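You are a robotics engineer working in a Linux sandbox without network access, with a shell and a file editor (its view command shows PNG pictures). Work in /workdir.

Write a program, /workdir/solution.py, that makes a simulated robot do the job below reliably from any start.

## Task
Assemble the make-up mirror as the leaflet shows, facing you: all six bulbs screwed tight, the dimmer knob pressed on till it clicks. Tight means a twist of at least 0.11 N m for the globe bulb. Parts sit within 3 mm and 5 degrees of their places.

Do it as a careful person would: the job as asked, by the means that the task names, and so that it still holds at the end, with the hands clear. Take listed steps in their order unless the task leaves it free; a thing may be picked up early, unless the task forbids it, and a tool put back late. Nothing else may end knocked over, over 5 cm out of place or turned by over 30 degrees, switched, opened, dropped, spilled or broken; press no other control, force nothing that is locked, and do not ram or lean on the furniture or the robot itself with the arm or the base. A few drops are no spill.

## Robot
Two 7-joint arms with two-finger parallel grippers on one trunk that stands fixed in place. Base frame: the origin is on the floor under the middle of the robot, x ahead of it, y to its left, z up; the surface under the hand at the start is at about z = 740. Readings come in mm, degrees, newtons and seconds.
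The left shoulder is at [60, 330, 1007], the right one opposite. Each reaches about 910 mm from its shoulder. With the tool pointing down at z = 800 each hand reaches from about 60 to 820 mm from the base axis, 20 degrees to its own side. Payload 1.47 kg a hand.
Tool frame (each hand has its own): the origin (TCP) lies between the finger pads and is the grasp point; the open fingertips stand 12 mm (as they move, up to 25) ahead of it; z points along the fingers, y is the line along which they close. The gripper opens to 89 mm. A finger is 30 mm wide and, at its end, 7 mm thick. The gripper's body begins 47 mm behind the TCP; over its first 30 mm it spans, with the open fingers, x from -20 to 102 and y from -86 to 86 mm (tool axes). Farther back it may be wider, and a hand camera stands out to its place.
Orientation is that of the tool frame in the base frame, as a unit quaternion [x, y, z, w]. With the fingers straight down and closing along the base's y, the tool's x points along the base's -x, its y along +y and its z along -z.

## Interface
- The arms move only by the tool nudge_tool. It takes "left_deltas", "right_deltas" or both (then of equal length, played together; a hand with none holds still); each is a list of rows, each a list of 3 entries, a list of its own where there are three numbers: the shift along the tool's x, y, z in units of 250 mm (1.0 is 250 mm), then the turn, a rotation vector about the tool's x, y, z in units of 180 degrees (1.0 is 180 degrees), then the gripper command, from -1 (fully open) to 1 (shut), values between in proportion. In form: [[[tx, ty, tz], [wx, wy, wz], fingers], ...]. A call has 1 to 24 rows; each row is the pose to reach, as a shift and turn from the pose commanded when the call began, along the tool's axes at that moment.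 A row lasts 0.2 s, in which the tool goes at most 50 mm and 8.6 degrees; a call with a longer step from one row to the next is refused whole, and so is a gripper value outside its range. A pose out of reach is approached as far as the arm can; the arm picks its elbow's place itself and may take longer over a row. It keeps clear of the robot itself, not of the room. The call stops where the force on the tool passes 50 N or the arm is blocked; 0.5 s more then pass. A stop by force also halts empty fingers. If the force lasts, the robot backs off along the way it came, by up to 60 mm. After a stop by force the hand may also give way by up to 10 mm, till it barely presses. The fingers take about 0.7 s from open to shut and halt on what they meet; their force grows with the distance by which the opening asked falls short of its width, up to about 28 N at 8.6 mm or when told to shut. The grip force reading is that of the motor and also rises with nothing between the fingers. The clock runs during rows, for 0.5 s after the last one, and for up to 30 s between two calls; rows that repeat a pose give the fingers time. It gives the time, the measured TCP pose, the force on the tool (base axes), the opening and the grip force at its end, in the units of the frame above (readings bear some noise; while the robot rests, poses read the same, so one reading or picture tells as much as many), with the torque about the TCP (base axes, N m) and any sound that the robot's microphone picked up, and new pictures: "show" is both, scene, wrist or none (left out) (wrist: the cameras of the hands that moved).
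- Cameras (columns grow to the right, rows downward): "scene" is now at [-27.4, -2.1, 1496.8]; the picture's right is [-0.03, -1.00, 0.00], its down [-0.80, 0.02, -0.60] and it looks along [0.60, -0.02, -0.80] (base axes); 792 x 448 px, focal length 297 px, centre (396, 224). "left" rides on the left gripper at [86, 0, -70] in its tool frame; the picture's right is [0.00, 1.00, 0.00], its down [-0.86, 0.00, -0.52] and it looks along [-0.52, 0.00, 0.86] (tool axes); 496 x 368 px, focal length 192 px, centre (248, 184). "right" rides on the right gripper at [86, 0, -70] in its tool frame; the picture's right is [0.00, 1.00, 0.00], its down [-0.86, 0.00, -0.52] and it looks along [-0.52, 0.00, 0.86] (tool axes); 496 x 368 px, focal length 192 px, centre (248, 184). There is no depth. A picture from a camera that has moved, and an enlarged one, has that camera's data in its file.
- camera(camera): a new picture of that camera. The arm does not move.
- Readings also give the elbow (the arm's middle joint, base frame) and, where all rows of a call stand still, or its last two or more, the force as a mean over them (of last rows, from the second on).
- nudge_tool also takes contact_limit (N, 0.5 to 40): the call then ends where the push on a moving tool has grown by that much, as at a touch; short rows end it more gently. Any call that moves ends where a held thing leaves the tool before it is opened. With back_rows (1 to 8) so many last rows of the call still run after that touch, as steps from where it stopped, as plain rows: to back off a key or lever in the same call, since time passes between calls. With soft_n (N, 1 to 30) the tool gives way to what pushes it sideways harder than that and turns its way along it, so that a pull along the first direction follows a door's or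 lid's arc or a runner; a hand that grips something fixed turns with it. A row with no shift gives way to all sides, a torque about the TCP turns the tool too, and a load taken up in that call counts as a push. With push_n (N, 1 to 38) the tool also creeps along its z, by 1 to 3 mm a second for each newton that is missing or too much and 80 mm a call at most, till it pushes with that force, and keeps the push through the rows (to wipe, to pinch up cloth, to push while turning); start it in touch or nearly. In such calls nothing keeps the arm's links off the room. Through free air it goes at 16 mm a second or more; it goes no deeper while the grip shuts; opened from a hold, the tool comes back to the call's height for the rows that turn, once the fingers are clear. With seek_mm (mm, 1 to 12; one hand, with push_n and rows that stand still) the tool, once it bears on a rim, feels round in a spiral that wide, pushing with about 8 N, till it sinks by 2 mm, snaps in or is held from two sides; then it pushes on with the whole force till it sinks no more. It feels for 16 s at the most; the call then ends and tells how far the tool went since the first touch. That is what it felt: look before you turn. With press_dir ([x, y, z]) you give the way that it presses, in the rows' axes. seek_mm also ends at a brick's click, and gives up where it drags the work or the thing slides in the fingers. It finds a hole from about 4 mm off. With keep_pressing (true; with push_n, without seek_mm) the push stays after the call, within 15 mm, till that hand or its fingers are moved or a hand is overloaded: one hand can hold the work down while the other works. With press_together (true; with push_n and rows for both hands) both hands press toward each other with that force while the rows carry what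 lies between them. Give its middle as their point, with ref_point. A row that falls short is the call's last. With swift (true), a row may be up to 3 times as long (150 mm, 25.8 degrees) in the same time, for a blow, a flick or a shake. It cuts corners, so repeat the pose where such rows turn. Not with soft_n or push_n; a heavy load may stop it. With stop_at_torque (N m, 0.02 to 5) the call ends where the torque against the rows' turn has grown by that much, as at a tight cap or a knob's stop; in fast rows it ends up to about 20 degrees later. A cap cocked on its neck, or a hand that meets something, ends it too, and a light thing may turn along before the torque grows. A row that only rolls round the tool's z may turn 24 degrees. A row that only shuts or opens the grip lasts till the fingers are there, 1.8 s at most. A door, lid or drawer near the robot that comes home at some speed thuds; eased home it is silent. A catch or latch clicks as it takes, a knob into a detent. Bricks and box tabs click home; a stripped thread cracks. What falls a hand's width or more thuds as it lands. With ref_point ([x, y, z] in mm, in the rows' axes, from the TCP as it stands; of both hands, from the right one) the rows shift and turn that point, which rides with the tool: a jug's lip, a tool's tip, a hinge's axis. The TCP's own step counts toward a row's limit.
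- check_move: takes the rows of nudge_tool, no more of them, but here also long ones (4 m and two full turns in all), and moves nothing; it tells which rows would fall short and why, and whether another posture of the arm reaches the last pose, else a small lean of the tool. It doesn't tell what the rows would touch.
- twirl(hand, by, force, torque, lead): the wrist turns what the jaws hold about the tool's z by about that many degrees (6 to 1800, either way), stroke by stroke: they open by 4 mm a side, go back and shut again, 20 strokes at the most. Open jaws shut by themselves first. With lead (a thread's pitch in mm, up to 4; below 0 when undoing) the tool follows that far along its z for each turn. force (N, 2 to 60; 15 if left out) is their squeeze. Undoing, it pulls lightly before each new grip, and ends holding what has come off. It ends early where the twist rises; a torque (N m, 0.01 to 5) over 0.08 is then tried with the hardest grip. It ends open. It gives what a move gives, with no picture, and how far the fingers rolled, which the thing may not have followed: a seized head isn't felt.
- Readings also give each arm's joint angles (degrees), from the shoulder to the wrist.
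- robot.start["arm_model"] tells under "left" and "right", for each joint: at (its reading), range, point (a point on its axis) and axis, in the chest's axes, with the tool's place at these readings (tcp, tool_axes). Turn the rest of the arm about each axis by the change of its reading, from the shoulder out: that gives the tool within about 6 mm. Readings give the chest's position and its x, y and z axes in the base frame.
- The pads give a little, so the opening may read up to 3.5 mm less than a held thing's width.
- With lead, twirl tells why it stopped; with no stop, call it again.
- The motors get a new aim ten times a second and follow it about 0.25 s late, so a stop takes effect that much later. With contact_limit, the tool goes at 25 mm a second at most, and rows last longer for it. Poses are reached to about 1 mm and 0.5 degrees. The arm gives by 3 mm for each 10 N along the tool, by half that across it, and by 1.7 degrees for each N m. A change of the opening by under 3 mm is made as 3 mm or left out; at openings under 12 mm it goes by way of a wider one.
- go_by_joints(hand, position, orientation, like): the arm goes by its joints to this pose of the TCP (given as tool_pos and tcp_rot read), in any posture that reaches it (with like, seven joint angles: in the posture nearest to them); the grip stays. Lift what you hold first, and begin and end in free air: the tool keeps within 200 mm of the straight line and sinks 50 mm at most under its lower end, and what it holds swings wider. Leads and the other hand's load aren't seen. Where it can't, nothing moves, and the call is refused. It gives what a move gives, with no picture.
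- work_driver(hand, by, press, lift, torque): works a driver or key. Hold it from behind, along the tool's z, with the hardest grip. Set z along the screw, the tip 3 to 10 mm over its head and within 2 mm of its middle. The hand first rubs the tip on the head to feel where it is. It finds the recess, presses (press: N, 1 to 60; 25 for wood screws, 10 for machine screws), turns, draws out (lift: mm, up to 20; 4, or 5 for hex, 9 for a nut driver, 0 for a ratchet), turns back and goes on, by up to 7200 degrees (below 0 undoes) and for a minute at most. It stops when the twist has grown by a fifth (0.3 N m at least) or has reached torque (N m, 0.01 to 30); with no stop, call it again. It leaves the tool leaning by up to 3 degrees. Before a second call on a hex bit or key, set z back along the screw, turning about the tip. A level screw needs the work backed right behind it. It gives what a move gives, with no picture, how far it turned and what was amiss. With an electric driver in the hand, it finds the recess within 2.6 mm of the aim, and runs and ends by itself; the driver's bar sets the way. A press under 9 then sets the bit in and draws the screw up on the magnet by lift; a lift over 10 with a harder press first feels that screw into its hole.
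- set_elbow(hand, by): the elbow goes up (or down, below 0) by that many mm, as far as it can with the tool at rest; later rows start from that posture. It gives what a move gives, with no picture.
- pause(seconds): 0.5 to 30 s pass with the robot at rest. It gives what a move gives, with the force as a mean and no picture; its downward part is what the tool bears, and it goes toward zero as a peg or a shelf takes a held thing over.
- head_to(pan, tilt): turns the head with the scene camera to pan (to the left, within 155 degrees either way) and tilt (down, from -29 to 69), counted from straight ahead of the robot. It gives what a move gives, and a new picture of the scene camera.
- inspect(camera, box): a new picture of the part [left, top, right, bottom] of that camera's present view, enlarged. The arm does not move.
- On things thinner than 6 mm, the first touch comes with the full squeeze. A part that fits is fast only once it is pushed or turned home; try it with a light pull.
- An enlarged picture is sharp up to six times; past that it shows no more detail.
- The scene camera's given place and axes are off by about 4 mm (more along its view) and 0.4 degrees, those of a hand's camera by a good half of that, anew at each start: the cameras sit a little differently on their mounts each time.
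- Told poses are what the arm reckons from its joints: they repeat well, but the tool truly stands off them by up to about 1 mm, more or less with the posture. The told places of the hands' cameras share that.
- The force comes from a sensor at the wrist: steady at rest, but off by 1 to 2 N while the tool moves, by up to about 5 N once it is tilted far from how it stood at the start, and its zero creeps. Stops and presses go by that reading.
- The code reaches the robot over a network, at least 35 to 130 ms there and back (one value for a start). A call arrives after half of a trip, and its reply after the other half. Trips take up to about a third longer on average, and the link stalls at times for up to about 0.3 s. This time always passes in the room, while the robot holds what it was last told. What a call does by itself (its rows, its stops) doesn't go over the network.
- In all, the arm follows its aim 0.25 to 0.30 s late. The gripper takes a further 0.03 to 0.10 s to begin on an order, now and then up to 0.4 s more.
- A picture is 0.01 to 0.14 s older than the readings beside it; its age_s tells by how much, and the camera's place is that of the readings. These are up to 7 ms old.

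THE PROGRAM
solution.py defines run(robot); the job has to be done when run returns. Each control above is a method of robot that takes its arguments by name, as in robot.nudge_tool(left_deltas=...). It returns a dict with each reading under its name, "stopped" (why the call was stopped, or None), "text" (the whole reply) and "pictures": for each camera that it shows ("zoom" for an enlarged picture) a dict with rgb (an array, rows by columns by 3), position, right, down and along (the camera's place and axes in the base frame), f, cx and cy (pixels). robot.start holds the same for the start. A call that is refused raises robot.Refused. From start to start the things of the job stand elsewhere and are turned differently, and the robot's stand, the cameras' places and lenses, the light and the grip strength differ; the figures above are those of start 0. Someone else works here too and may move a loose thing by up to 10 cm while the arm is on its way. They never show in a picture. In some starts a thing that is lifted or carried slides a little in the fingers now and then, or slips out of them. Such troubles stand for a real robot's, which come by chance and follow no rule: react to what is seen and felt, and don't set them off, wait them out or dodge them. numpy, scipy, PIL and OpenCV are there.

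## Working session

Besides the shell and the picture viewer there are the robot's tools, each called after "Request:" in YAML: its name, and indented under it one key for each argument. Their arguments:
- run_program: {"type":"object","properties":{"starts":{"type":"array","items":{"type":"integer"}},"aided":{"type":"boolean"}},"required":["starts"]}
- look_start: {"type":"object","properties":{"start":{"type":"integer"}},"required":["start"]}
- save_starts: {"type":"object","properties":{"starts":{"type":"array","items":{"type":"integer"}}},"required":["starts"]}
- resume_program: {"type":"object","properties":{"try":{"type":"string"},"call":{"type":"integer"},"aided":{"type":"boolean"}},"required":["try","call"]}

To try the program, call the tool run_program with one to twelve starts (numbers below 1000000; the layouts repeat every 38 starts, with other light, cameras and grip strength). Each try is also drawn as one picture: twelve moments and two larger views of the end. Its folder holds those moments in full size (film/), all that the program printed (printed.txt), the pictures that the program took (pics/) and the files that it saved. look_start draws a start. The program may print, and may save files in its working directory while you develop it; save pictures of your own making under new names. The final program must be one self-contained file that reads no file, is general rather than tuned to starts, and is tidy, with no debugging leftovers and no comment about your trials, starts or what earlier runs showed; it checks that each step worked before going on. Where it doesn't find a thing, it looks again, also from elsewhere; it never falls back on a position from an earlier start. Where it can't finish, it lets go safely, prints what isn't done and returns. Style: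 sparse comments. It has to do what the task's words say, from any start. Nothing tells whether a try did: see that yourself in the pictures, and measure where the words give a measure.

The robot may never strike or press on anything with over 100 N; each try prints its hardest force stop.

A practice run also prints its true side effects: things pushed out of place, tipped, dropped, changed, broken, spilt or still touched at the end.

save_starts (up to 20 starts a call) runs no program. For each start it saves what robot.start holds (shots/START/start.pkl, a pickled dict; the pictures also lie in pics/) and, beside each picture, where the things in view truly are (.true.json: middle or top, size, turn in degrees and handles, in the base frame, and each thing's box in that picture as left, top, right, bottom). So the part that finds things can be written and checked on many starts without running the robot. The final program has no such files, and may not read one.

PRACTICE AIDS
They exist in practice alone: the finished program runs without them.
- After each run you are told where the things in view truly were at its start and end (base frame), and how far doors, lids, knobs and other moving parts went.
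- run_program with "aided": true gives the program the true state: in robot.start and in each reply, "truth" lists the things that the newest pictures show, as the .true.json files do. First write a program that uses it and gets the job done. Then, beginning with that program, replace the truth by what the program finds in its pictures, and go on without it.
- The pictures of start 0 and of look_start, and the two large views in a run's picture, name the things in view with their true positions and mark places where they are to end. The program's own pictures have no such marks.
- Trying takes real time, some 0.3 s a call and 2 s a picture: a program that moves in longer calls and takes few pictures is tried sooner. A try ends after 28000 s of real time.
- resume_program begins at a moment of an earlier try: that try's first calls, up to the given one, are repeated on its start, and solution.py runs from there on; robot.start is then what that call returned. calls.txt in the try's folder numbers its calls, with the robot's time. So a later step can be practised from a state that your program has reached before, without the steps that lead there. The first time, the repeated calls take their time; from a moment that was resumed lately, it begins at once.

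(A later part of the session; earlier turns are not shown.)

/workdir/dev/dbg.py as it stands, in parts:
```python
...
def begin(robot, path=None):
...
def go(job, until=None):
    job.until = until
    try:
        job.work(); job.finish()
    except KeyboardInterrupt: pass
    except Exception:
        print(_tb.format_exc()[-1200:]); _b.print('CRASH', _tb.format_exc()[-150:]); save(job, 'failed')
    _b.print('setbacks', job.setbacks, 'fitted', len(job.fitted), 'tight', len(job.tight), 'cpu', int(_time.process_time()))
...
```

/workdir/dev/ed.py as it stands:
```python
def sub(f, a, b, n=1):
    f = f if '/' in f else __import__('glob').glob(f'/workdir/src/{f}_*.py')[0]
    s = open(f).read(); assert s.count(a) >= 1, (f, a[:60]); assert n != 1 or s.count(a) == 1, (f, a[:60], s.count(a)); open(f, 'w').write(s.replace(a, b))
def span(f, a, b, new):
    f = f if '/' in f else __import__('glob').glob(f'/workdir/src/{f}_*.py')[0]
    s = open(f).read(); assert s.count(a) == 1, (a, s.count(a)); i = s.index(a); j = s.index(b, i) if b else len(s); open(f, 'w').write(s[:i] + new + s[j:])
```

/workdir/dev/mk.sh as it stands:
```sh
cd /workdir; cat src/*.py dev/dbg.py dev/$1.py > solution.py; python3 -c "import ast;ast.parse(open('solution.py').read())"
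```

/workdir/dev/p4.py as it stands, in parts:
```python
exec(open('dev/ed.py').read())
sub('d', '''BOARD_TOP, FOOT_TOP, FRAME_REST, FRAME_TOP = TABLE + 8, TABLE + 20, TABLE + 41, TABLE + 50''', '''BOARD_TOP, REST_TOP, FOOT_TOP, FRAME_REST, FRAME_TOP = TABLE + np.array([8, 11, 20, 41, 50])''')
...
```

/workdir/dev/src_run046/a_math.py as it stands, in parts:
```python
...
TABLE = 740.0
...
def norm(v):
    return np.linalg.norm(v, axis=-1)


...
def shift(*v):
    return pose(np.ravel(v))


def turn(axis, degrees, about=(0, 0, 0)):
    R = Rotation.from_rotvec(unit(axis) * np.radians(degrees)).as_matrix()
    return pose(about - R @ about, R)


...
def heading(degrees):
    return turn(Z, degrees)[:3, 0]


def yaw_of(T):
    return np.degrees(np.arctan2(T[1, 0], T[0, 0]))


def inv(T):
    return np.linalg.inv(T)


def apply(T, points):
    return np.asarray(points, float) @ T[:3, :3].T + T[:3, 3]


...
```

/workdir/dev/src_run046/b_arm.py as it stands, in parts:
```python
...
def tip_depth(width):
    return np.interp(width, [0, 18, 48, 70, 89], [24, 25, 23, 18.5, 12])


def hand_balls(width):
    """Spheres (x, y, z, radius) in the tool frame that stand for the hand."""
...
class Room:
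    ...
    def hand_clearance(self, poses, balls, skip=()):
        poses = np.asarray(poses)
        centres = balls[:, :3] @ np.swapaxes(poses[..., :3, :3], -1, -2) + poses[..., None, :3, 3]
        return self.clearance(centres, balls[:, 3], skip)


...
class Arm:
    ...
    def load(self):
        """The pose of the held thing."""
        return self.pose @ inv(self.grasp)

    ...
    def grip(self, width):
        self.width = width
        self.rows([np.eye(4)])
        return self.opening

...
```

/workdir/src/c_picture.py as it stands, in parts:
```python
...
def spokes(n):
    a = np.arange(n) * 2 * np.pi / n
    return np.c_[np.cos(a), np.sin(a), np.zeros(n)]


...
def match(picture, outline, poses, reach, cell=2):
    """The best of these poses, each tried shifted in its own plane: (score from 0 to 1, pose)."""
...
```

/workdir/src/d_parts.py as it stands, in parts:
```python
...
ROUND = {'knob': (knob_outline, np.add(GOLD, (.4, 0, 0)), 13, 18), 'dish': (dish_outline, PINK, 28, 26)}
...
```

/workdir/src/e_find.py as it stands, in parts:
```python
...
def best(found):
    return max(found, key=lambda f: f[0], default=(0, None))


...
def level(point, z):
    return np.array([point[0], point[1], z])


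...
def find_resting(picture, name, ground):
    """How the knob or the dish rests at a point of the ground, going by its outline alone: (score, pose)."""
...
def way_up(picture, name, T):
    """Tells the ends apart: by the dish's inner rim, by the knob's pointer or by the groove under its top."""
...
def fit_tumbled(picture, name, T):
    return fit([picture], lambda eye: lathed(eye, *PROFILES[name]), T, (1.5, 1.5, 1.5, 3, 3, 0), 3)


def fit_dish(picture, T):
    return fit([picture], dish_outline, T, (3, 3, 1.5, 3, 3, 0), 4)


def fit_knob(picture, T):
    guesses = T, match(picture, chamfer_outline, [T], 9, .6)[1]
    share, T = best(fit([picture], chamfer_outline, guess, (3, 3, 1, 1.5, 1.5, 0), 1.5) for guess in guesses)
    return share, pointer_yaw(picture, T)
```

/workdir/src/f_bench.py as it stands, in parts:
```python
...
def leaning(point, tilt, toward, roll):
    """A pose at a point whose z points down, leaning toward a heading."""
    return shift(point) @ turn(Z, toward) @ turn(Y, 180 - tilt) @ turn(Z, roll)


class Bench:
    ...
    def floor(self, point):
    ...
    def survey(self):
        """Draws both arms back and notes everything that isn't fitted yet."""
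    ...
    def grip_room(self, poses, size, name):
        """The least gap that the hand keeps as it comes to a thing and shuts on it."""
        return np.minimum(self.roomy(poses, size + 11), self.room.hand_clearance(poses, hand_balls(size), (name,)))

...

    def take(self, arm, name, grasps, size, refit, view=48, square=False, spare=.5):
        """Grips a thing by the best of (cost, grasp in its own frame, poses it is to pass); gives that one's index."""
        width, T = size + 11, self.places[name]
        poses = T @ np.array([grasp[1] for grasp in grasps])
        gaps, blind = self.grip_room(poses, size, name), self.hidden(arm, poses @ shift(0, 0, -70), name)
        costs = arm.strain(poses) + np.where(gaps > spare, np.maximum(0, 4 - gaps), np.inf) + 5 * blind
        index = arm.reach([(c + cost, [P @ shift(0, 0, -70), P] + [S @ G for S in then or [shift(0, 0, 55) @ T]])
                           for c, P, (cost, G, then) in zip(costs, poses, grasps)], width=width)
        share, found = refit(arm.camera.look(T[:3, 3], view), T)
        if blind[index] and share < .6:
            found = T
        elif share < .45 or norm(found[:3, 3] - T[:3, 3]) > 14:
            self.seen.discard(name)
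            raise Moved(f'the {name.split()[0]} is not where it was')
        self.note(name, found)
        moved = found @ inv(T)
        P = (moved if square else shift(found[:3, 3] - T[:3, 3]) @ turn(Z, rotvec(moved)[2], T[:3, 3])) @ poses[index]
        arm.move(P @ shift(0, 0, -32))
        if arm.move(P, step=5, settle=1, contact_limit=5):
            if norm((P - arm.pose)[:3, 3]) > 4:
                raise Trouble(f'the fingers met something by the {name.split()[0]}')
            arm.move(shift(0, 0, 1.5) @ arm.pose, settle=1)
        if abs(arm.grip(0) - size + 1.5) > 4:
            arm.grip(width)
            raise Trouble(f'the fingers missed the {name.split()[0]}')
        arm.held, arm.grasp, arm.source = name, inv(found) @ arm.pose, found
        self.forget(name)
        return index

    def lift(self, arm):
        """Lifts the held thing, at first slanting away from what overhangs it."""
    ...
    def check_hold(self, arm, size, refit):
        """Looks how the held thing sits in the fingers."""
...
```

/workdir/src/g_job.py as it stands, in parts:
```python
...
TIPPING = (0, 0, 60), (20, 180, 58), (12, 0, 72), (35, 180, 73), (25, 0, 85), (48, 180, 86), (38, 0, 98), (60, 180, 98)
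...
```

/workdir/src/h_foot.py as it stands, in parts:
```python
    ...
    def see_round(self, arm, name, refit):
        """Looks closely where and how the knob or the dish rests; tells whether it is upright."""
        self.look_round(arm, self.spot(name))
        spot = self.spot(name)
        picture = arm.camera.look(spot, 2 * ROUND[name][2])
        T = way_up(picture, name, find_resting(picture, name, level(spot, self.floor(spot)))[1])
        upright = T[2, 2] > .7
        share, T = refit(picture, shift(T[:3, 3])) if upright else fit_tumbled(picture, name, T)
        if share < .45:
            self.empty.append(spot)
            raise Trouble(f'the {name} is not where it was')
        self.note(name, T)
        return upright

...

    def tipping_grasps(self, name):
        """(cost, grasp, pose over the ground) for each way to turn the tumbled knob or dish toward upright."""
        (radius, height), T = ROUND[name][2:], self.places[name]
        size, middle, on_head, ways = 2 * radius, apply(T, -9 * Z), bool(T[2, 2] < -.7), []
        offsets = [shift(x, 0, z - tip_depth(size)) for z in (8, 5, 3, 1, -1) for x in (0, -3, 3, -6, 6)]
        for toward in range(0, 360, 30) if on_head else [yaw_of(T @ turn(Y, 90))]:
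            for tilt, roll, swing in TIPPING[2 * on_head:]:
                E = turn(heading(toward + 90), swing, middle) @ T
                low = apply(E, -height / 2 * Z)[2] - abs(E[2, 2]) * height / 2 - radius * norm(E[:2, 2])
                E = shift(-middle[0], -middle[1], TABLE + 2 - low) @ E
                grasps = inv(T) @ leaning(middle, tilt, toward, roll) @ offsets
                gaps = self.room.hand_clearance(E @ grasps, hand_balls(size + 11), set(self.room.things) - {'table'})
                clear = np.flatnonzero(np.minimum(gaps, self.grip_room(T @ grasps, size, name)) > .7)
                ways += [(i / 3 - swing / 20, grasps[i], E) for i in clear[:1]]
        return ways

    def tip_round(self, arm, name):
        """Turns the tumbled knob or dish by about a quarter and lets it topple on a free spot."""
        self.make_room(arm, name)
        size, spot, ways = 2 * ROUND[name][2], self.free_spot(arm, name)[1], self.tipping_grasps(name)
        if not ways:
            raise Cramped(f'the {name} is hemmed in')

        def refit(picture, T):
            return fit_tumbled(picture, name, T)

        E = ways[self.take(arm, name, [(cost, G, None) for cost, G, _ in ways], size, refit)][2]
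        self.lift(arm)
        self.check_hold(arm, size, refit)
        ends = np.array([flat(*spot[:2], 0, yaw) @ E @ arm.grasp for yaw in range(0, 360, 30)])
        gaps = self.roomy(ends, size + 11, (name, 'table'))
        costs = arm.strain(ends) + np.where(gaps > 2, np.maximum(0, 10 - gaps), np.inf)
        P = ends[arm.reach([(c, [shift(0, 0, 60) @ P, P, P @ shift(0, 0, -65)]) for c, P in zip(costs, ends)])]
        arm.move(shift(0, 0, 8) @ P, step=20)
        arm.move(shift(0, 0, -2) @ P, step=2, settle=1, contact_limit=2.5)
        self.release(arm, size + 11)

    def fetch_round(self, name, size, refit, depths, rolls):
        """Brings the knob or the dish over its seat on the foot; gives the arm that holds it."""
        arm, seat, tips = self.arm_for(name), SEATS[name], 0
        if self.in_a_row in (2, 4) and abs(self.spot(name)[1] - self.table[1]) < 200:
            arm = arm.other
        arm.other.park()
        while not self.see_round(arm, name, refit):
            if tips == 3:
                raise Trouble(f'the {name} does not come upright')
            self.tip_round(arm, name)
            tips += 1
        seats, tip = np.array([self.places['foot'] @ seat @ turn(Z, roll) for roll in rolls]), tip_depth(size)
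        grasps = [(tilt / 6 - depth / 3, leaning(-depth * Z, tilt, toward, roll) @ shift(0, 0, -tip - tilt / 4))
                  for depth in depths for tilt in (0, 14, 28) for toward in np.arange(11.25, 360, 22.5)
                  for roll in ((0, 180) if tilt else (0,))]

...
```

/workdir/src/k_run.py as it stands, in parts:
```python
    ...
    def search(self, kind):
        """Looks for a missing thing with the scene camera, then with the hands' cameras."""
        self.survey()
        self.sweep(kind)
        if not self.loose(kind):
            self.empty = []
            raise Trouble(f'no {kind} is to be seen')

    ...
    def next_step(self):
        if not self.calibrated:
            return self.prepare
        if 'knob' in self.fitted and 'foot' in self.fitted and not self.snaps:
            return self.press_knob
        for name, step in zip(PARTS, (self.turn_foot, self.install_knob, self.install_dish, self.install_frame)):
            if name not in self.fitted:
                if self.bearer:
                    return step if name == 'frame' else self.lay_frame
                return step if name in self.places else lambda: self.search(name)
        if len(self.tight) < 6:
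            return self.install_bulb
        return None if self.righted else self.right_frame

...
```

```bash
cd /workdir && cp -r src dev/src_run050 && cat > /tmp/e.py <<'EOF'
exec(open('dev/ed.py').read())
sub('e', '''def fit_knob(picture, T):''', '''def fit_perched(picture, T):
    """Fits a dish that leans on something."""
    guesses = [shift(0, 0, 5) @ T @ turn(spoke, 16, -13 * Z) for spoke in spokes(8)]
    return best(fit_dish(picture, match(picture, dish_outline, [guess], 8, 1)[1]) for guess in guesses)


def fit_knob(picture, T):''')
span('h', '''        T = way_up(picture, name, find_resting''', '''        if share < .45:
            self.empty''', '''        rough = way_up(picture, name, find_resting(picture, name, level(spot, self.floor(spot)))[1])
        upright = rough[2, 2] > .7
        share, T = refit(picture, shift(rough[:3, 3])) if upright else fit_tumbled(picture, name, rough)
        if upright and name == 'dish' and share < .6:
            share, T = best([(share, T), fit_perched(picture, shift(rough[:3, 3]))])
''')
span('h', '''    def tipping_grasps(self, name):''', '''    def tip_round''', '''    def tipping_grasps(self, name):
        """(cost, grasp, pose over the ground) for each way to turn a tumbled part toward upright, or only move it."""
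        (radius, height), T = ROUND[name][2:], self.places[name]
        size, middle, on_head, ways = 2 * radius, apply(T, -9 * Z), bool(T[2, 2] < -.7), []
        offsets = [shift(x, 0, z - tip_depth(size)) for z in (8, 5, 3, 1, -1) for x in (0, -3, 3, -6, 6)]
        headings = range(0, 360, 30) if on_head else [yaw_of(T @ turn(Y, 90))]
        tips = [(toward, *tip) for toward in headings for tip in TIPPING[2 * on_head:]]
        for toward, tilt, roll, swing in tips + [(headings[0] + a, 0, 0, 0) for a in range(0, 360, 15)]:
            E = turn(heading(toward + 90), swing, middle) @ T
            low = apply(E, -height / 2 * Z)[2] - abs(E[2, 2]) * height / 2 - radius * norm(E[:2, 2])
            E = shift(-middle[0], -middle[1], TABLE + 2 - low) @ E
            grasps = inv(T) @ leaning(middle, tilt, toward, roll) @ offsets
            gaps = self.room.hand_clearance(E @ grasps, hand_balls(size + 11), set(self.room.things) - {'table'})
            clear = np.flatnonzero(np.minimum(gaps, self.grip_room(T @ grasps, size, name)) > .7)
            ways += [(i / 3 - swing / 20 + 20 * (swing == 0), grasps[i], E) for i in clear[:1]]
        return ways

''')
sub('h', '''        E = ways[self.take(arm, name, [(cost, G, None) for cost, G, _ in ways], size, refit)][2]
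        self.lift(arm)
        self.check_hold(arm, size, refit)
''', '''        E = ways[self.take(arm, name, [(cost, G, None) for cost, G, _ in ways], size, refit, slack=8.5)][2]
        self.lift(arm)
''')
sub('h', '''            if tips == 3:''', '''            if tips == 4:''')
sub('f', '''view=48, square=False, spare=.5):''', '''view=48, square=False, spare=.5, slack=4):''')
sub('f', '''        if abs(arm.grip(0) - size + 1.5) > 4:''', '''        if abs(arm.grip(0) - size + 1.5) > slack:''')
sub('k', '''                return step if name in self.places else lambda: self.search(name)
''', '''                if name not in self.places:
                    self.search(name)
                return step
''')
EOF
python3 /tmp/e.py; awk 'length>120' src/*.py; sed -n 1,420p src/b_arm.py
```

```text
# ---------------------------------------------------------------- the room and the arms

PARKED = np.radians([-8, -42, 0, 130, 0, 92, 0])
LENS = np.array([86., 0, -70])


def tip_depth(width):
    return np.interp(width, [0, 18, 48, 70, 89], [24, 25, 23, 18.5, 12])


def hand_balls(width):
    """Spheres (x, y, z, radius) in the tool frame that stand for the hand."""
    tip, half = tip_depth(width), width / 2
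    knuckle = np.array([np.interp(width, [18, 48, 89], v) for v in ([50, 62, 76], [-46, -54, -68])])
    root = np.array([half + 12, tip - 48])
    finger = [(x, half + 3.5, tip - 3.5, 3.6) for x in (-12, -4, 4, 12)]
    finger += [(x, half + 6.5, tip - back, 6.6) for x in (-9.5, 0, 9.5) for back in (15, 27, 39)]
    finger += [(x, half + 2, tip - back, 2) for x in (-14, 14) for back in (10, 20, 30, 40)]
    finger += [(0, *(root + (knuckle - root) * s), 12) for s in (0, .5, 1)]
    finger += [(0, 50, -80, 14), (4, 28, -71, 25), (4, 24, -105, 30)]
    finger += [(x, y, -52, 5) for x in (-16, 24) for y in (7, 21)]
    body = [(4, 0, -71, 25), (0, 0, -135, 42), (90, 0, -80, 21), (60, 0, -100, 20), (-42, 0, -100, 20)]
    return np.array(finger + [(x, -y, z, r) for x, y, z, r in finger] + body)


def alike(A, B):
    return (np.abs(A - B)[:3] < (.3, .3, .3, 90)).all()


def as_balls(shape):
    rows = []
    for T, half, rounding in shape:
        half = (half[0], *half)[-3:]
        r = min(half)
        ticks = [np.linspace(r - h, h - r, 1 + int(np.ceil((h - r) / 14))) for h in half]
        rows += [(*p, r + rounding) for p in apply(T, np.stack(np.meshgrid(*ticks), -1).reshape(-1, 3))]
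    return np.array(rows)


class Room:
    """Named obstacles, each a list of (pose, half sizes, rounding): boxes or, with two sizes, cylinders."""

    def __init__(self, things):
        self.things = things

    def clearance(self, centres, radii, skip=(), extra=()):
        """The smallest gap between each set of spheres and the obstacles."""
        gap = np.full(centres.shape[:-2], 200.0)
        points = centres.reshape(-1, 3).astype('f4')
        if not len(points):
            return gap
        low, high = points.min(0) - 150, points.max(0) + 150
        boxes = [b for name, bs in self.things.items() if name not in skip for b in bs]
        for T, half, radius in boxes + list(extra):
            span = np.abs(T[:3, :3]) @ (half[0], *half)[-3:] + radius
            if np.any(T[:3, 3] + span < low) or np.any(T[:3, 3] - span > high):
                continue
            B = inv(T).astype('f4')
            d = np.abs(B[:3, :3] @ points.T + B[:3, 3:])
            d = (d if len(half) == 3 else np.stack([np.hypot(d[0], d[1]), d[2]])) - np.array(half, 'f4')[:, None]
            d = np.sqrt((np.maximum(d, 0) ** 2).sum(0)) + np.minimum(d.max(0), 0)
            gap = np.minimum(gap, (d.reshape(centres.shape[:-1]) - radii).min(-1) - radius)
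        return gap

    def hand_clearance(self, poses, balls, skip=()):
        poses = np.asarray(poses)
        centres = balls[:, :3] @ np.swapaxes(poses[..., :3, :3], -1, -2) + poses[..., None, :3, 3]
        return self.clearance(centres, balls[:, 3], skip)


class Chain:
    """Kinematics of one arm, for many postures at once."""

    RADII = np.array([70, 62, 60, 58, 58, 58, 55, 50, 48, 46, 46, 46, 45, 44, 42])

    def __init__(self, model, chest):
        self.zero, self.limits = np.radians(model['at']), np.radians(model['range'])
        self.points = apply(chest, model['point'])
        self.axes = unit(model['axis']) @ chest[:3, :3].T
        self.tool = chest @ pose(model['tcp'], Rotation.from_matrix(np.array(model['tool_axes']).T).as_matrix())
        self.skew = np.array([np.cross(np.eye(3), a) for a in self.axes])
        self.skew2 = self.skew @ self.skew

    def forward(self, q):
        n = len(q)
        R, t = np.tile(np.eye(3), (n, 1, 1)), np.zeros((n, 3))
        points, axes = np.empty((n, 7, 3)), np.empty((n, 7, 3))
        sin, cos = np.sin(q - self.zero)[..., None, None], np.cos(q - self.zero)[..., None, None]
        for i in range(7):
            points[:, i], axes[:, i] = R @ self.points[i] + t, R @ self.axes[i]
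            R = R @ (np.eye(3) + sin[:, i] * self.skew[i] + (1 - cos[:, i]) * self.skew2[i])
            t = points[:, i] - R @ self.points[i]
        T = np.zeros((n, 4, 4))
        T[:, :3, :3], T[:, :3, 3], T[:, 3, 3] = R, t, 1
        return T @ self.tool, points, axes

    def step(self, q, goal, damping=1e-5):
        T, points, axes = self.forward(q)
        J = np.concatenate([np.cross(axes, T[:, None, :3, 3] - points) / 1000, axes], 2)
        E = goal[..., :3, :3] @ T[:, :3, :3].transpose(0, 2, 1)
        w = (E[:, [2, 0, 1], [1, 2, 0]] - E[:, [1, 2, 0], [2, 0, 1]]) / 2
        w = unit(w) * np.arctan2(norm(w), (np.trace(E, axis1=1, axis2=2) - 1) / 2)[:, None]
        e = np.c_[(goal[..., :3, 3] - T[:, :3, 3]) / 1000, w]
        dq = (J @ np.linalg.solve(J.transpose(0, 2, 1) @ J + damping * np.eye(6), e[..., None]))[..., 0]
        dq /= np.maximum(1, np.abs(dq).max(1, keepdims=True) / .5)
        return q + dq, norm(e * [1000, 1000, 1000, 100, 100, 100])

    def margin(self, q):
        room = np.degrees(np.minimum(q - self.limits[:, 0], self.limits[:, 1] - q))
        room[..., 3] = np.minimum(room[..., 3], np.degrees(q[..., 3]) - 28)
        return room.min(-1)

    def solve(self, goal, seeds):
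        q = seeds
        for i in range(24):
            q, error = self.step(q, goal, 1e-3 if i < 14 else 1e-6)
        q = wrap(q, 2 * np.pi)
        return q[(error < .2) & (self.margin(q) > 0)]

    def follow(self, q, poses):
        """Postures that the arm passes along these poses, and the worst miss."""
        path, worst = [q], np.zeros(len(q))
        for T in poses:
            for _ in range(3):
                q, error = self.step(q, T)
            path.append(q)
            worst = np.maximum(worst, error)
        return np.stack(path, 1), worst

    def links(self, q):
        """Tool poses and the centres of spheres that stand for the arm."""
        T, p, a = self.forward(q.reshape(-1, 7))
        shoulder, upper, elbow, wrist, flange, z = p[:, 1], p[:, 2], p[:, 3], p[:, 4], p[:, 6], T[:, :3, 2]
        fore = a[:, 4] * np.sign(((elbow - wrist) * a[:, 4]).sum(1))[:, None]
        centres = np.stack([shoulder, shoulder * .67 + upper * .33, shoulder * .33 + upper * .67,
                            upper * .5 + elbow * .5, elbow + 45 * a[:, 3], elbow - 45 * a[:, 3],
                            wrist + 280 * fore, wrist + 200 * fore, wrist + 120 * fore, wrist + 50 * fore,
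                            wrist + 40 * a[:, 5], wrist - 40 * a[:, 5],
                            flange - 105 * z, flange - 65 * z, flange - 25 * z], 1)
        return T.reshape(*q.shape[:-1], 4, 4), centres.reshape(*q.shape[:-1], -1, 3)


class Arm:
    """One arm with its hand and camera."""

    def __init__(self, job, side):
        self.job, self.side, self.room = job, side, job.room
        self.sign = 1 if side == 'left' else -1
        start = job.robot.start
        self.chain = Chain(start['arm_model'][side], pose(start['chest position'], np.array(start['chest axes']).T))
        self.width = self.reading('opening')
        self.held, self.grasp, self.source, self.vain = None, np.eye(4), None, []
        rotation = Rotation.from_quat(self.reading('tcp_rot'))
        self.bias = start['pictures'][side]['position'] - self.reading('tool_pos') - rotation.apply(LENS)
        self.camera = Camera(job, side, lambda: self.pose)
        self.other, self.rng = None, np.random.default_rng(0)

    def reading(self, name):
        return np.array(self.job.state[f'{self.side}_{name}'], float)

    @property
    def pose(self):
        return pose(self.reading('tool_pos') + self.bias, Rotation.from_quat(self.reading('tcp_rot')).as_matrix())

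    @property
    def joints(self):
        return np.radians(self.reading('joint angles'))

    @property
    def opening(self):
        return float(self.reading('opening'))

    @property
    def twist(self):
        return self.reading('torque') @ self.pose[:3, 2]

    @property
    def parked(self):
        return np.abs(self.joints - PARKED).max() < .3

    def balls(self, width=None):
        width = max(self.width, self.opening) if width is None else width
        if not self.held:
            return hand_balls(width)
        load = as_balls(SHAPES[self.held.split()[0]])
        return np.vstack([hand_balls(width), np.c_[apply(inv(self.grasp), load[:, :3]), load[:, 3]]])

    @property
    def load(self):
        """The pose of the held thing."""
        return self.pose @ inv(self.grasp)

    def strain(self, poses):
        """A rough cost for poses near the end of the arm's reach."""
        poses = np.asarray(poses)
        stretch = norm(poses[..., :3, 3] - 269 * poses[..., :3, 2] - self.chain.points[1])
        return np.where(stretch > 725, np.inf, (np.maximum(0, stretch - 620) + np.maximum(0, 300 - stretch)) / 25)

    def as_obstacle(self):
        T, centres = self.chain.links(self.joints)
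        hand = [(T @ shift(0, 0, -70), (20, 70, 45), 15), (T @ shift(70, 0, -85), (15, 0, 0), 22),
                (T @ shift(0, 0, -5), (10, self.opening / 2 + 8, 22), 7)]
        return [(shift(c), (0, 0, 0), r) for c, r in zip(centres, Chain.RADII)] + hand

    def gaps(self, q, skip=(), width=None):
        """Clearance of the arm's links and of the hand in these postures."""
        T, centres = self.chain.links(q)
        balls, other = self.balls(width), self.other.as_obstacle()
        hand = balls[:, :3] @ np.swapaxes(T[..., :3, :3], -1, -2) + T[..., None, :3, 3]
        base = [(shift(*self.chain.points[0, :2], 850), (0, 0, 160), 75)]
        arm = np.minimum(self.room.clearance(centres[..., 1:, :], Chain.RADII[1:], (), other),
                         self.room.clearance(centres[..., 8:, :], Chain.RADII[8:], self.room.things, base))
        return arm, self.room.clearance(hand, balls[:, 3], skip, other + base)

    # -- plain moves

    def rows(self, steps, **options):
        fingers = float(np.clip(1 - 2 * self.width / 89, -1, 1))
        rows = [[(S[:3, 3] / 250).tolist(), (rotvec(S) / 180).tolist(), fingers] for S in steps]
        stopped = self.job.call('nudge_tool', **{f'{self.side}_deltas': rows}, **options)['stopped']
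        if stopped and 'left the tool' in stopped:
            raise Slipped('a thing slipped out of the fingers')
        return stopped

    def move(self, *poses, step=45, swing=8, settle=0, width=None, **options):
        """Goes along straight lines; tells whether a touch stopped it."""
        self.width = self.width if width is None else width
        path = between([self.pose, *poses], step, swing)
        path += path[-1:] * settle
        while path:
            back = inv(self.pose)
            if self.rows([back @ T for T in path[:24]], **options):
                if not options:
                    raise Trouble('the arm was stopped')
                return True
            if 'out of reach' in self.job.state['text']:
                raise Trouble('a pose was out of reach')
            path = path[24:]
        return False

    def roll(self, degrees, advance=0., pace=22, axis=np.eye(4), **options):
        """Rolls the hand about the z of a pose in its own frame; tells whether something stopped it."""
        n = max(1, int(np.ceil(abs(degrees) / pace)))
        step = axis @ shift(0, 0, advance / n) @ turn(Z, degrees / n) @ inv(axis)
        for count in map(len, np.array_split(range(n), -(-n // 23))):
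            if self.rows([np.linalg.matrix_power(step, min(i + 1, count)) for i in range(count + 1)], **options):
                return True
        return False

    def press(self, way, force, rows=2, **options):
        self.rows([np.eye(4)] * rows, push_n=force, press_dir=(way @ self.pose[:3, :3]).tolist(), **options)

    def insert(self, goal, way, short, step=2):
        """Carries the held thing to a pose, feeling for the hole if it stops short; tells whether it got there."""
        def left():
            return (goal - self.load)[:3, 3] @ way

        self.move(goal @ self.grasp, step=step, settle=1, contact_limit=2.5)
        for seek in (False, True):
            if seek and left() > short:
                self.press(way, 5, seek_mm=4)
            before = np.inf
            while short < left() < before - 1.5:
                before = left()
                self.press(way, 5, 4)
        return left() <= short

    def grip(self, width):
        self.width = width
        self.rows([np.eye(4)])
        return self.opening

    # -- planned moves

    def rate(self, paths, misses, skip, width):
        """A cost in seconds for how cramped each joint path is."""
        cost = np.full(len(paths), np.inf)
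        margin = self.chain.margin(paths).min(1)
        pace = np.degrees(np.abs(np.diff(paths, axis=1)).max((1, 2), initial=0))
        ok = (misses < .5) & (margin > 3) & (pace < 25)
        if ok.any():
            arm, hand = self.gaps(paths[ok], skip, width)
            arm = arm.min(1)
            flipped = np.maximum(0, np.abs(paths[ok, -1, 4]) - 1.7) + np.maximum(0, .3 - paths[ok, -1, 5])
            flipped += 3 * np.maximum(0, paths[ok, :, 3].max(1) - 2.6)
            cost[ok] = (np.maximum(0, 18 - margin[ok]) ** 2 * .04 + np.maximum(0, 60 - arm) ** 2 * .004
                        + np.maximum(0, pace[ok] - 10) * .4 + 2.5 * flipped
                        + np.where((arm < 13) | (hand[:, 0] < 2), np.inf, 0))
        return cost

    def postures(self, poses, skip=(), width=None, count=48):
        """Postures at the first pose from which the arm can follow the rest, with costs."""
        low, high = [-110, -50, -150, 40, -170, -60, -170], [110, 90, 150, 150, 170, 150, 170]
        seeds = np.radians(self.rng.uniform(low, high, (count, 7)))
        seeds[:count // 4] = self.joints + self.rng.normal(0, .3, (count // 4, 7))
        q = self.chain.solve(poses[0], seeds)
        if not len(q):
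            return q, np.zeros(0)
        cost = self.rate(*self.chain.follow(q, between(poses, 30, 8)), skip, width)
        return q[np.isfinite(cost)], cost[np.isfinite(cost)]

    def passable(self, a, b, skip):
        """Whether going by the joints from postures a to b stays well clear."""
        s = np.linspace(0, 1, int(np.clip(np.abs(b - a).max() / .12, 8, 30)))
        paths = a[:, None] + (b - a)[:, None] * s[:, None]
        p = self.chain.forward(paths.reshape(-1, 7))[0][:, :3, 3].reshape(len(a), -1, 3)
        chord = p[:, :1] + (p[:, -1:] - p[:, :1]) * s[:, None]
        ok = (norm(p - chord).max(1) < 170) & (p[..., 2].min(1) > p[:, [0, -1], 2].min(1) - 35)
        if ok.any():
            gone = norm(np.diff(p[ok], axis=1, prepend=p[ok, :1])).cumsum(1) / 4
            clear = np.ones(ok.sum(), bool)
            for gap in self.gaps(paths[ok], skip):
                need = np.minimum(30, np.minimum(gap[:, :1] + gone, gap[:, -1:] + gone[:, -1:] - gone) - 4)
                clear &= (gap >= need).all(1)
            ok[ok] = clear
        return ok

    def route(self, goals, costs, skip=()):
        """Grows two trees of free moves till they meet: gives the cost, the goal's index and the postures to go by."""
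        def seconds(a, b):
            return 1 + np.degrees(np.abs(a - b).max(-1)) / 50

        rng = self.rng
        trees, tried = ([(0, 0, [self.joints])], [(c, i, [q]) for i, (c, q) in enumerate(zip(costs, goals))]), set()
        for _ in range(9):
            tips = [np.array([way[-1] for _, _, way in tree]) for tree in trees]
            total = np.add.outer(*[[c for c, _, _ in tree] for tree in trees]) + seconds(tips[0][:, None], tips[1])
            pairs = [p for p in zip(*np.unravel_index(np.argsort(total, None), total.shape)) if p not in tried][:60]
            tried.update(pairs)
            for a, b in (np.transpose(pairs[n:n + 12]) for n in range(0, len(pairs), 12)):
                for k in np.flatnonzero(self.passable(tips[0][a], tips[1][b], skip)):
                    return total[a[k], b[k]], trees[1][b[k]][1], trees[0][a[k]][2][1:] + trees[1][b[k]][2][::-1]
            for tree, own, others in zip(trees, tips, tips[::-1]):
                parents, aims = rng.integers(len(own), size=150), others[rng.integers(len(others), size=150)]
                q = own[parents] + (aims - own[parents]) * rng.uniform(0, .6, (150, 1))
                q += rng.normal(0, 1, q.shape) * rng.choice([.12, .25, .5], (150, 1))
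                sound = (self.chain.margin(q) > 6) & (q[:, 5] > np.minimum(.2, own[parents, 5] - .2))
                gap = np.where(sound, np.minimum(*self.gaps(q, skip)), 0)
                keep = np.flatnonzero(gap > 45)[:40]
                for k in keep[self.passable(own[parents[keep]], q[keep], skip)][:16] if len(keep) else ():
                    cost, index, way = tree[parents[k]]
                    tree.append((cost + seconds(way[-1], q[k]), index, way + [q[k]]))
        return np.inf, 0, None

    def straight(self, poses, skip, width):
        """The cost of going on to these poses along straight lines from where the arm is."""
        lead = between([self.pose, poses[0]], 30, 8)
        path, miss = self.chain.follow(self.joints[None], lead + between(poses, 30, 8))
        gap = self.gaps(path[0, :len(lead) + 1], skip)[1]
        if gap.min() < min(20, gap[0] - 3, gap[-1] - 3):
            return np.inf
        return self.rate(path[:, 1:], miss, skip, width)[0] + .17 * len(lead)

    def plan(self, options, skip=(), width=None):
        """Picks among (cost, poses), shunning where it has just failed: gives the index and the postures to go by."""
        options = [(cost + 8 * sum(alike(poses[0], T) for T in self.vain), poses) for cost, poses in options]
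        order = sorted((i for i, o in enumerate(options) if np.isfinite(o[0])), key=lambda i: options[i][0])
        order = order[:30] + order[30::1 + len(order) // 50]
        for count in (48, 200):
            goals, choice, usable = [], (np.inf, 0, []), 0
            for i in order:
                base, poses = options[i]
                if usable >= 3 and base > min(choice[0], *(g[0] + 2 for g in goals)) - 1 or usable >= 12:
                    break
                q, cost = self.postures(poses, skip, width, count)
                if len(q):
                    cost, far = base + cost, np.degrees(np.abs(q - self.joints).max(1)) / 50
                    goals += [(cost[k], i, q[k], far[k]) for k in np.argsort(cost + far)[:4]]
                    choice, usable = min(choice, (base + self.straight(poses, skip, width), i, [])), usable + 1
            goals = sorted((g for g in goals if g[0] + g[3] + 1 < choice[0]), key=lambda g: g[0] + g[3])[:8]
            if goals:
                cost, k, way = self.route([g[2] for g in goals], [g[0] for g in goals], skip)
                choice = (cost, goals[k][1], way) if cost < choice[0] else choice
            if np.isfinite(choice[0]):
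                return choice[1:]
        raise Cramped(f'the {self.side} arm finds no way there')

    def reach(self, options, skip=(), width=None, step=45):
        """Goes to the first pose of the best option and gives that option's index."""
        for _ in range(3):
            index, way = self.plan(options, skip, width)
            if self.go(way):
                if not way or width not in (None, self.width):
                    self.move(options[index][1][0], step=step, width=width, settle=1)
                return index
        raise Trouble(f'the {self.side} arm does not keep to its way')

    def go(self, way):
        """Goes by the joints through these postures, in short legs; tells whether the arm kept to them."""
        for goal in way:
            poses = self.chain.forward(np.linspace(self.joints, goal, 9))[0]
            swing = norm(rotvec(inv(poses[:-1]) @ poses[1:])).sum()
            length = norm(np.diff(poses[:, :3, 3], axis=0)).sum()
            legs = 1 + int(max(np.degrees(np.abs(goal - self.joints).max()) / 40, swing / 36, length / 200))
            for q in np.linspace(self.joints, goal, legs + 1)[1:]:
                T, centres = self.chain.links(q)
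                try:
                    stopped = self.job.call('go_by_joints', hand=self.side, position=T[:3, 3].tolist(),
                                            orientation=Rotation.from_matrix(T[:3, :3]).as_quat().tolist(),
                                            like=np.degrees(q).tolist())['stopped']
                except self.job.robot.Refused:
                    return False
                if stopped:
                    raise (Slipped if 'left the tool' in stopped else Trouble)(stopped)
                if norm(self.chain.links(self.joints)[1] - centres).max() > 45:
                    return False
        return True

    def park(self):
        """Draws the arm back beside the table, out of the scene camera's view."""
        for _ in range(3):
            way = [] if self.parked else self.route([PARKED], [0])[2]
            if way is not None and self.go(way):
                return
        raise Trouble(f'the {self.side} arm finds no way back')

    def travel(self, *poses, **options):
        self.reach([(0, poses)], **options)
```

```bash
cd /workdir && cat > dev/e27.py <<'EOF'
def run(robot):
    C = [('050_start505', 202), ('050_start501', 166), ('050_start496', 183), ('050_start504', 118)]
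    def gap(c):
        s = _pickle.load(open(f'/workdir/runs/{c[0]}/state_c{c[1]}.pkl', 'rb'))['state']
        return abs(s['t'] - robot.start['t'])
    r, c = min(C, key=gap)
    job = begin(robot, f'/workdir/runs/{r}/state_c{c}.pkl'); job.calls = c; job.setbacks = 18
    for a in job.arms: a.width = a.opening
    job.survey()
    go(job, lambda j: 'dish' in j.fitted)
EOF
sh dev/mk.sh e27; sed -n 200,203p runs/050_start505/calls.txt | cut -c1-150; grep -n "^#20[0-9]" runs/050_start505/log.txt | cut -c1-100
```

```text
200 266.3 s inspect
201 266.5 s inspect
202 266.7 s inspect
203 268.3 s go_by_joints
270:#203 t=268.3 go_b L like=[4 -18 0 119 0 69 -0] off=0 p=[486.5 300.4 1086.6] F=[0.0 -0.5 0.2] T=[
271:#204 t=269.8 go_b L like=[16 5 0 108 0 46 -0] off=7 p=[619.3 168.1 1027.8] F=[0.3 -0.2 0.3] T=[0
272:#205 t=271.9 go_b L like=[28 29 0 97 0 23 -0] off=1 p=[679.8 -1.6 931.9] F=[0.1 -0.3 0.6] T=[0.0
273:#206 t=273.7 nudg2 L  p=[679.7 -2.5 929.8] F=[0.1 -0.4 0.6] T=[0.07 0.05 0.01] op=88.8 q=[27 29 
```

Request:
resume_program:
  try: "050_start505"
  call: 202
  aided: true

```text
start 505: the program ran to its end; ended at 310 s after 31 calls; force stops 0; side effects: none; picture: runs/051_start505/film.png
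truly, at the start (base frame, mm): mirror foot middle [778.0, -124.0, 767.0], turned 3.0 degrees; mirror frame middle [553.0, -131.0, 789.0], turned 1.0 degrees; ring dish middle [673.0, 203.0, 761.0], turned -161.0 degrees; dimmer knob middle [663.0, -442.0, 757.0], turned 86.0 degrees; globe bulb middle [604.0, 89.0, 765.0], turned 50.0 degrees; globe bulb middle [686.0, 92.0, 767.0], turned -42.0 degrees; globe bulb middle [586.0, 181.0, 764.0], turned 45.0 degrees; globe bulb middle [751.0, -458.0, 764.0], turned 33.0 degrees; globe bulb middle [610.0, -422.0, 764.0], turned 22.0 degrees; globe bulb middle [667.0, -250.0, 756.0], turned -46.0 degrees; grey bulb board middle [629.0, 149.0, 750.0], turned -86.0 degrees; frame rest middle [553.0, -135.0, 756.0], turned -89.0 degrees; black bulb board middle [650.0, -398.0, 750.0], turned -91.0 degrees
truly, at the end (base frame, mm): mirror foot middle [724.0, -74.0, 767.0], turned -89.0 degrees; mirror frame middle [553.0, -131.0, 789.0], turned 1.0 degrees; ring dish middle [705.0, -15.0, 773.0], turned -141.0 degrees; dimmer knob middle [702.0, -140.0, 770.0], turned -89.0 degrees; globe bulb middle [604.0, 89.0, 765.0], turned 50.0 degrees; globe bulb middle [686.0, 92.0, 767.0], turned -42.0 degrees; globe bulb middle [586.0, 181.0, 764.0], turned 45.0 degrees; globe bulb middle [751.0, -458.0, 764.0], turned 33.0 degrees; globe bulb middle [610.0, -422.0, 764.0], turned 22.0 degrees; globe bulb middle [667.0, -250.0, 756.0], turned -46.0 degrees; grey bulb board middle [629.0, 149.0, 750.0], turned -86.0 degrees; frame rest middle [553.0, -135.0, 756.0], turned -89.0 degrees; bulb mirror leaflet middle [937.0, 197.0, 873.0], turned -89.0 degrees; black bulb board middle [650.0, -398.0, 750.0], turned -91.0 degrees
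setbacks 18 fitted 3 tight 0 cpu 18
```

```bash
cd /workdir && tail -3 solution.py | cut -c1-120; ls runs | tail -4
```

```text
    for a in job.arms: a.width = a.opening
    job.survey()
    go(job, lambda j: 'dish' in j.fitted)
050_start503
050_start504
050_start505
051_start505
```

Request:
resume_program:
  try: "050_start501"
  call: 166
  aided: true

```text
start 501: the program ran to its end; ended at 534 s after 187 calls; force stops 0; side effects: none; picture: runs/052_start501/film.png
truly, at the start (base frame, mm): mirror foot middle [643.0, -3.0, 767.0], turned -106.0 degrees; mirror frame middle [428.0, 37.0, 789.0], turned 0.0 degrees; ring dish middle [557.0, 328.0, 761.0], turned 112.0 degrees; dimmer knob middle [492.0, -282.0, 757.0], turned -154.0 degrees; globe bulb middle [466.0, 347.0, 764.0], turned 68.0 degrees; globe bulb middle [354.0, 216.0, 756.0], turned 55.0 degrees; globe bulb middle [627.0, 248.0, 764.0], turned 52.0 degrees; globe bulb middle [425.0, -259.0, 761.0], turned -176.0 degrees; globe bulb middle [630.0, -265.0, 764.0], turned -42.0 degrees; globe bulb middle [547.0, -271.0, 764.0], turned -129.0 degrees; frame rest middle [428.0, 33.0, 756.0], turned -90.0 degrees; grey bulb board middle [555.0, 306.0, 750.0], turned -94.0 degrees; black bulb board middle [543.0, -227.0, 750.0], turned -86.0 degrees
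truly, at the end (base frame, mm): mirror foot middle [737.0, 9.0, 767.0], turned -90.0 degrees; mirror frame middle [428.0, 37.0, 789.0], turned 0.0 degrees; ring dish middle [706.0, 53.0, 779.0], turned 150.0 degrees; dimmer knob middle [714.0, -23.0, 769.0], turned -90.0 degrees; globe bulb middle [466.0, 347.0, 764.0], turned 68.0 degrees; globe bulb middle [354.0, 216.0, 756.0], turned 55.0 degrees; globe bulb middle [627.0, 248.0, 764.0], turned 52.0 degrees; globe bulb middle [425.0, -259.0, 761.0], turned -176.0 degrees; globe bulb middle [630.0, -265.0, 764.0], turned -42.0 degrees; globe bulb middle [547.0, -271.0, 764.0], turned -129.0 degrees; grey bulb board middle [555.0, 306.0, 750.0], turned -94.0 degrees; black bulb board middle [543.0, -227.0, 750.0], turned -86.0 degrees
Setback: the foot is not where it was.
Setback: a thing slipped out of the fingers.
Setback: a thing slipped out of the fingers.
Setback: the foot is not where it was.
Setback: the foot is not where it was.
Setback: the knob is not on its shaft.
Setback: the foot is not where it was.
setbacks 25 fitted 0 tight 0 cpu 119
```

Request:
resume_program:
  try: "050_start496"
  call: 183
  aided: true

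```text
start 496: the program ran to its end; ended at 394 s after 116 calls; force stops 0; side effects: none; picture: runs/053_start496/film.png
truly, at the start (base frame, mm): mirror foot middle [641.0, -9.0, 767.0], turned 14.0 degrees; mirror frame middle [368.0, 46.0, 789.0], turned 5.0 degrees; ring dish middle [535.0, 335.0, 761.0], turned -90.0 degrees; dimmer knob middle [538.0, -272.0, 757.0], turned -145.0 degrees; globe bulb middle [465.0, 342.0, 764.0], turned 78.0 degrees; globe bulb middle [559.0, 470.0, 759.0], turned -52.0 degrees; globe bulb middle [583.0, 318.0, 764.0], turned 148.0 degrees; globe bulb middle [434.0, -280.0, 765.0], turned -130.0 degrees; globe bulb middle [492.0, -192.0, 778.0], turned -88.0 degrees; globe bulb middle [587.0, -205.0, 764.0], turned 102.0 degrees; frame rest middle [369.0, 42.0, 756.0], turned -85.0 degrees; black bulb board middle [508.0, -221.0, 750.0], turned -88.0 degrees; grey bulb board middle [505.0, 305.0, 750.0], turned -90.0 degrees
truly, at the end (base frame, mm): mirror foot middle [547.0, 12.0, 767.0], turned -90.0 degrees; mirror frame middle [368.0, 46.0, 789.0], turned 5.0 degrees; ring dish middle [529.0, 71.0, 773.0], turned -140.0 degrees; dimmer knob middle [526.0, -54.0, 770.0], turned -90.0 degrees; globe bulb middle [465.0, 342.0, 764.0], turned 78.0 degrees; globe bulb middle [559.0, 470.0, 759.0], turned -52.0 degrees; globe bulb middle [583.0, 318.0, 764.0], turned 148.0 degrees; globe bulb middle [431.0, -278.0, 765.0], turned -168.0 degrees; globe bulb middle [492.0, -192.0, 778.0], turned -88.0 degrees; globe bulb middle [431.0, -194.0, 778.0], turned 12.0 degrees; frame rest middle [369.0, 42.0, 756.0], turned -85.0 degrees; grey bulb board middle [505.0, 305.0, 750.0], turned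 -90.0 degrees; black bulb board middle [508.0, -222.0, 750.0], turned -88.0 degrees; bulb mirror leaflet middle [832.0, 373.0, 873.0], turned -86.0 degrees
setbacks 18 fitted 3 tight 0 cpu 47
```

Request:
resume_program:
  try: "050_start504"
  call: 118
  aided: true

```text
start 504: the program ran to its end; ended at 496 s after 199 calls; force stops 0; side effects: none; picture: runs/054_start504/film.png
truly, at the start (base frame, mm): mirror foot middle [579.0, 28.0, 767.0], turned -156.0 degrees; mirror frame middle [322.0, 39.0, 789.0], turned 4.0 degrees; ring dish middle [384.0, 381.0, 761.0], turned -113.0 degrees; dimmer knob middle [484.0, -201.0, 757.0], turned -152.0 degrees; globe bulb middle [472.0, 372.0, 764.0], turned 107.0 degrees; globe bulb middle [467.0, 282.0, 768.0], turned 42.0 degrees; globe bulb middle [560.0, 349.0, 764.0], turned 37.0 degrees; globe bulb middle [400.0, -220.0, 765.0], turned 11.0 degrees; globe bulb middle [476.0, -274.0, 764.0], turned 9.0 degrees; globe bulb middle [411.0, -318.0, 764.0], turned -20.0 degrees; grey bulb board middle [455.0, 332.0, 750.0], turned -94.0 degrees; bulb mirror leaflet middle [729.0, 370.0, 873.0], turned -92.0 degrees; frame rest middle [322.0, 35.0, 756.0], turned -86.0 degrees; black bulb board middle [441.0, -267.0, 750.0], turned -78.0 degrees
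truly, at the end (base frame, mm): mirror foot middle [494.0, 22.0, 767.0], turned -90.0 degrees; mirror frame middle [322.0, 39.0, 789.0], turned 4.0 degrees; ring dish middle [384.0, 381.0, 761.0], turned -113.0 degrees; dimmer knob middle [374.0, -78.0, 761.0], turned -25.0 degrees; globe bulb middle [472.0, 372.0, 764.0], turned 107.0 degrees; globe bulb middle [467.0, 282.0, 768.0], turned 42.0 degrees; globe bulb middle [560.0, 349.0, 764.0], turned 37.0 degrees; globe bulb middle [400.0, -220.0, 765.0], turned 11.0 degrees; globe bulb middle [476.0, -274.0, 764.0], turned 9.0 degrees; globe bulb middle [411.0, -318.0, 764.0], turned -20.0 degrees; grey bulb board middle [455.0, 332.0, 750.0], turned -94.0 degrees; black bulb board middle [441.0, -267.0, 750.0], turned -78.0 degrees; pyjama shorts middle [606.0, -467.0, 774.0], its own corners (two of the hem, then the upper outer ends) [[616.0, -421.0, 741.0], [487.0, -430.0, 741.0], [488.0, -534.0, 745.0], [636.0, -560.0, 742.0]], the middle of its top edge [530.0, -487.0, 741.0], 18% lying open
Setback: the knob is hemmed in.
Setback: the knob is not where it was.
Setback: the knob is hemmed in.
Setback: the knob is hemmed in.
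Setback: the knob is hemmed in.
Setback: the knob is hemmed in.
setbacks 24 fitted 1 tight 0 cpu 209
```

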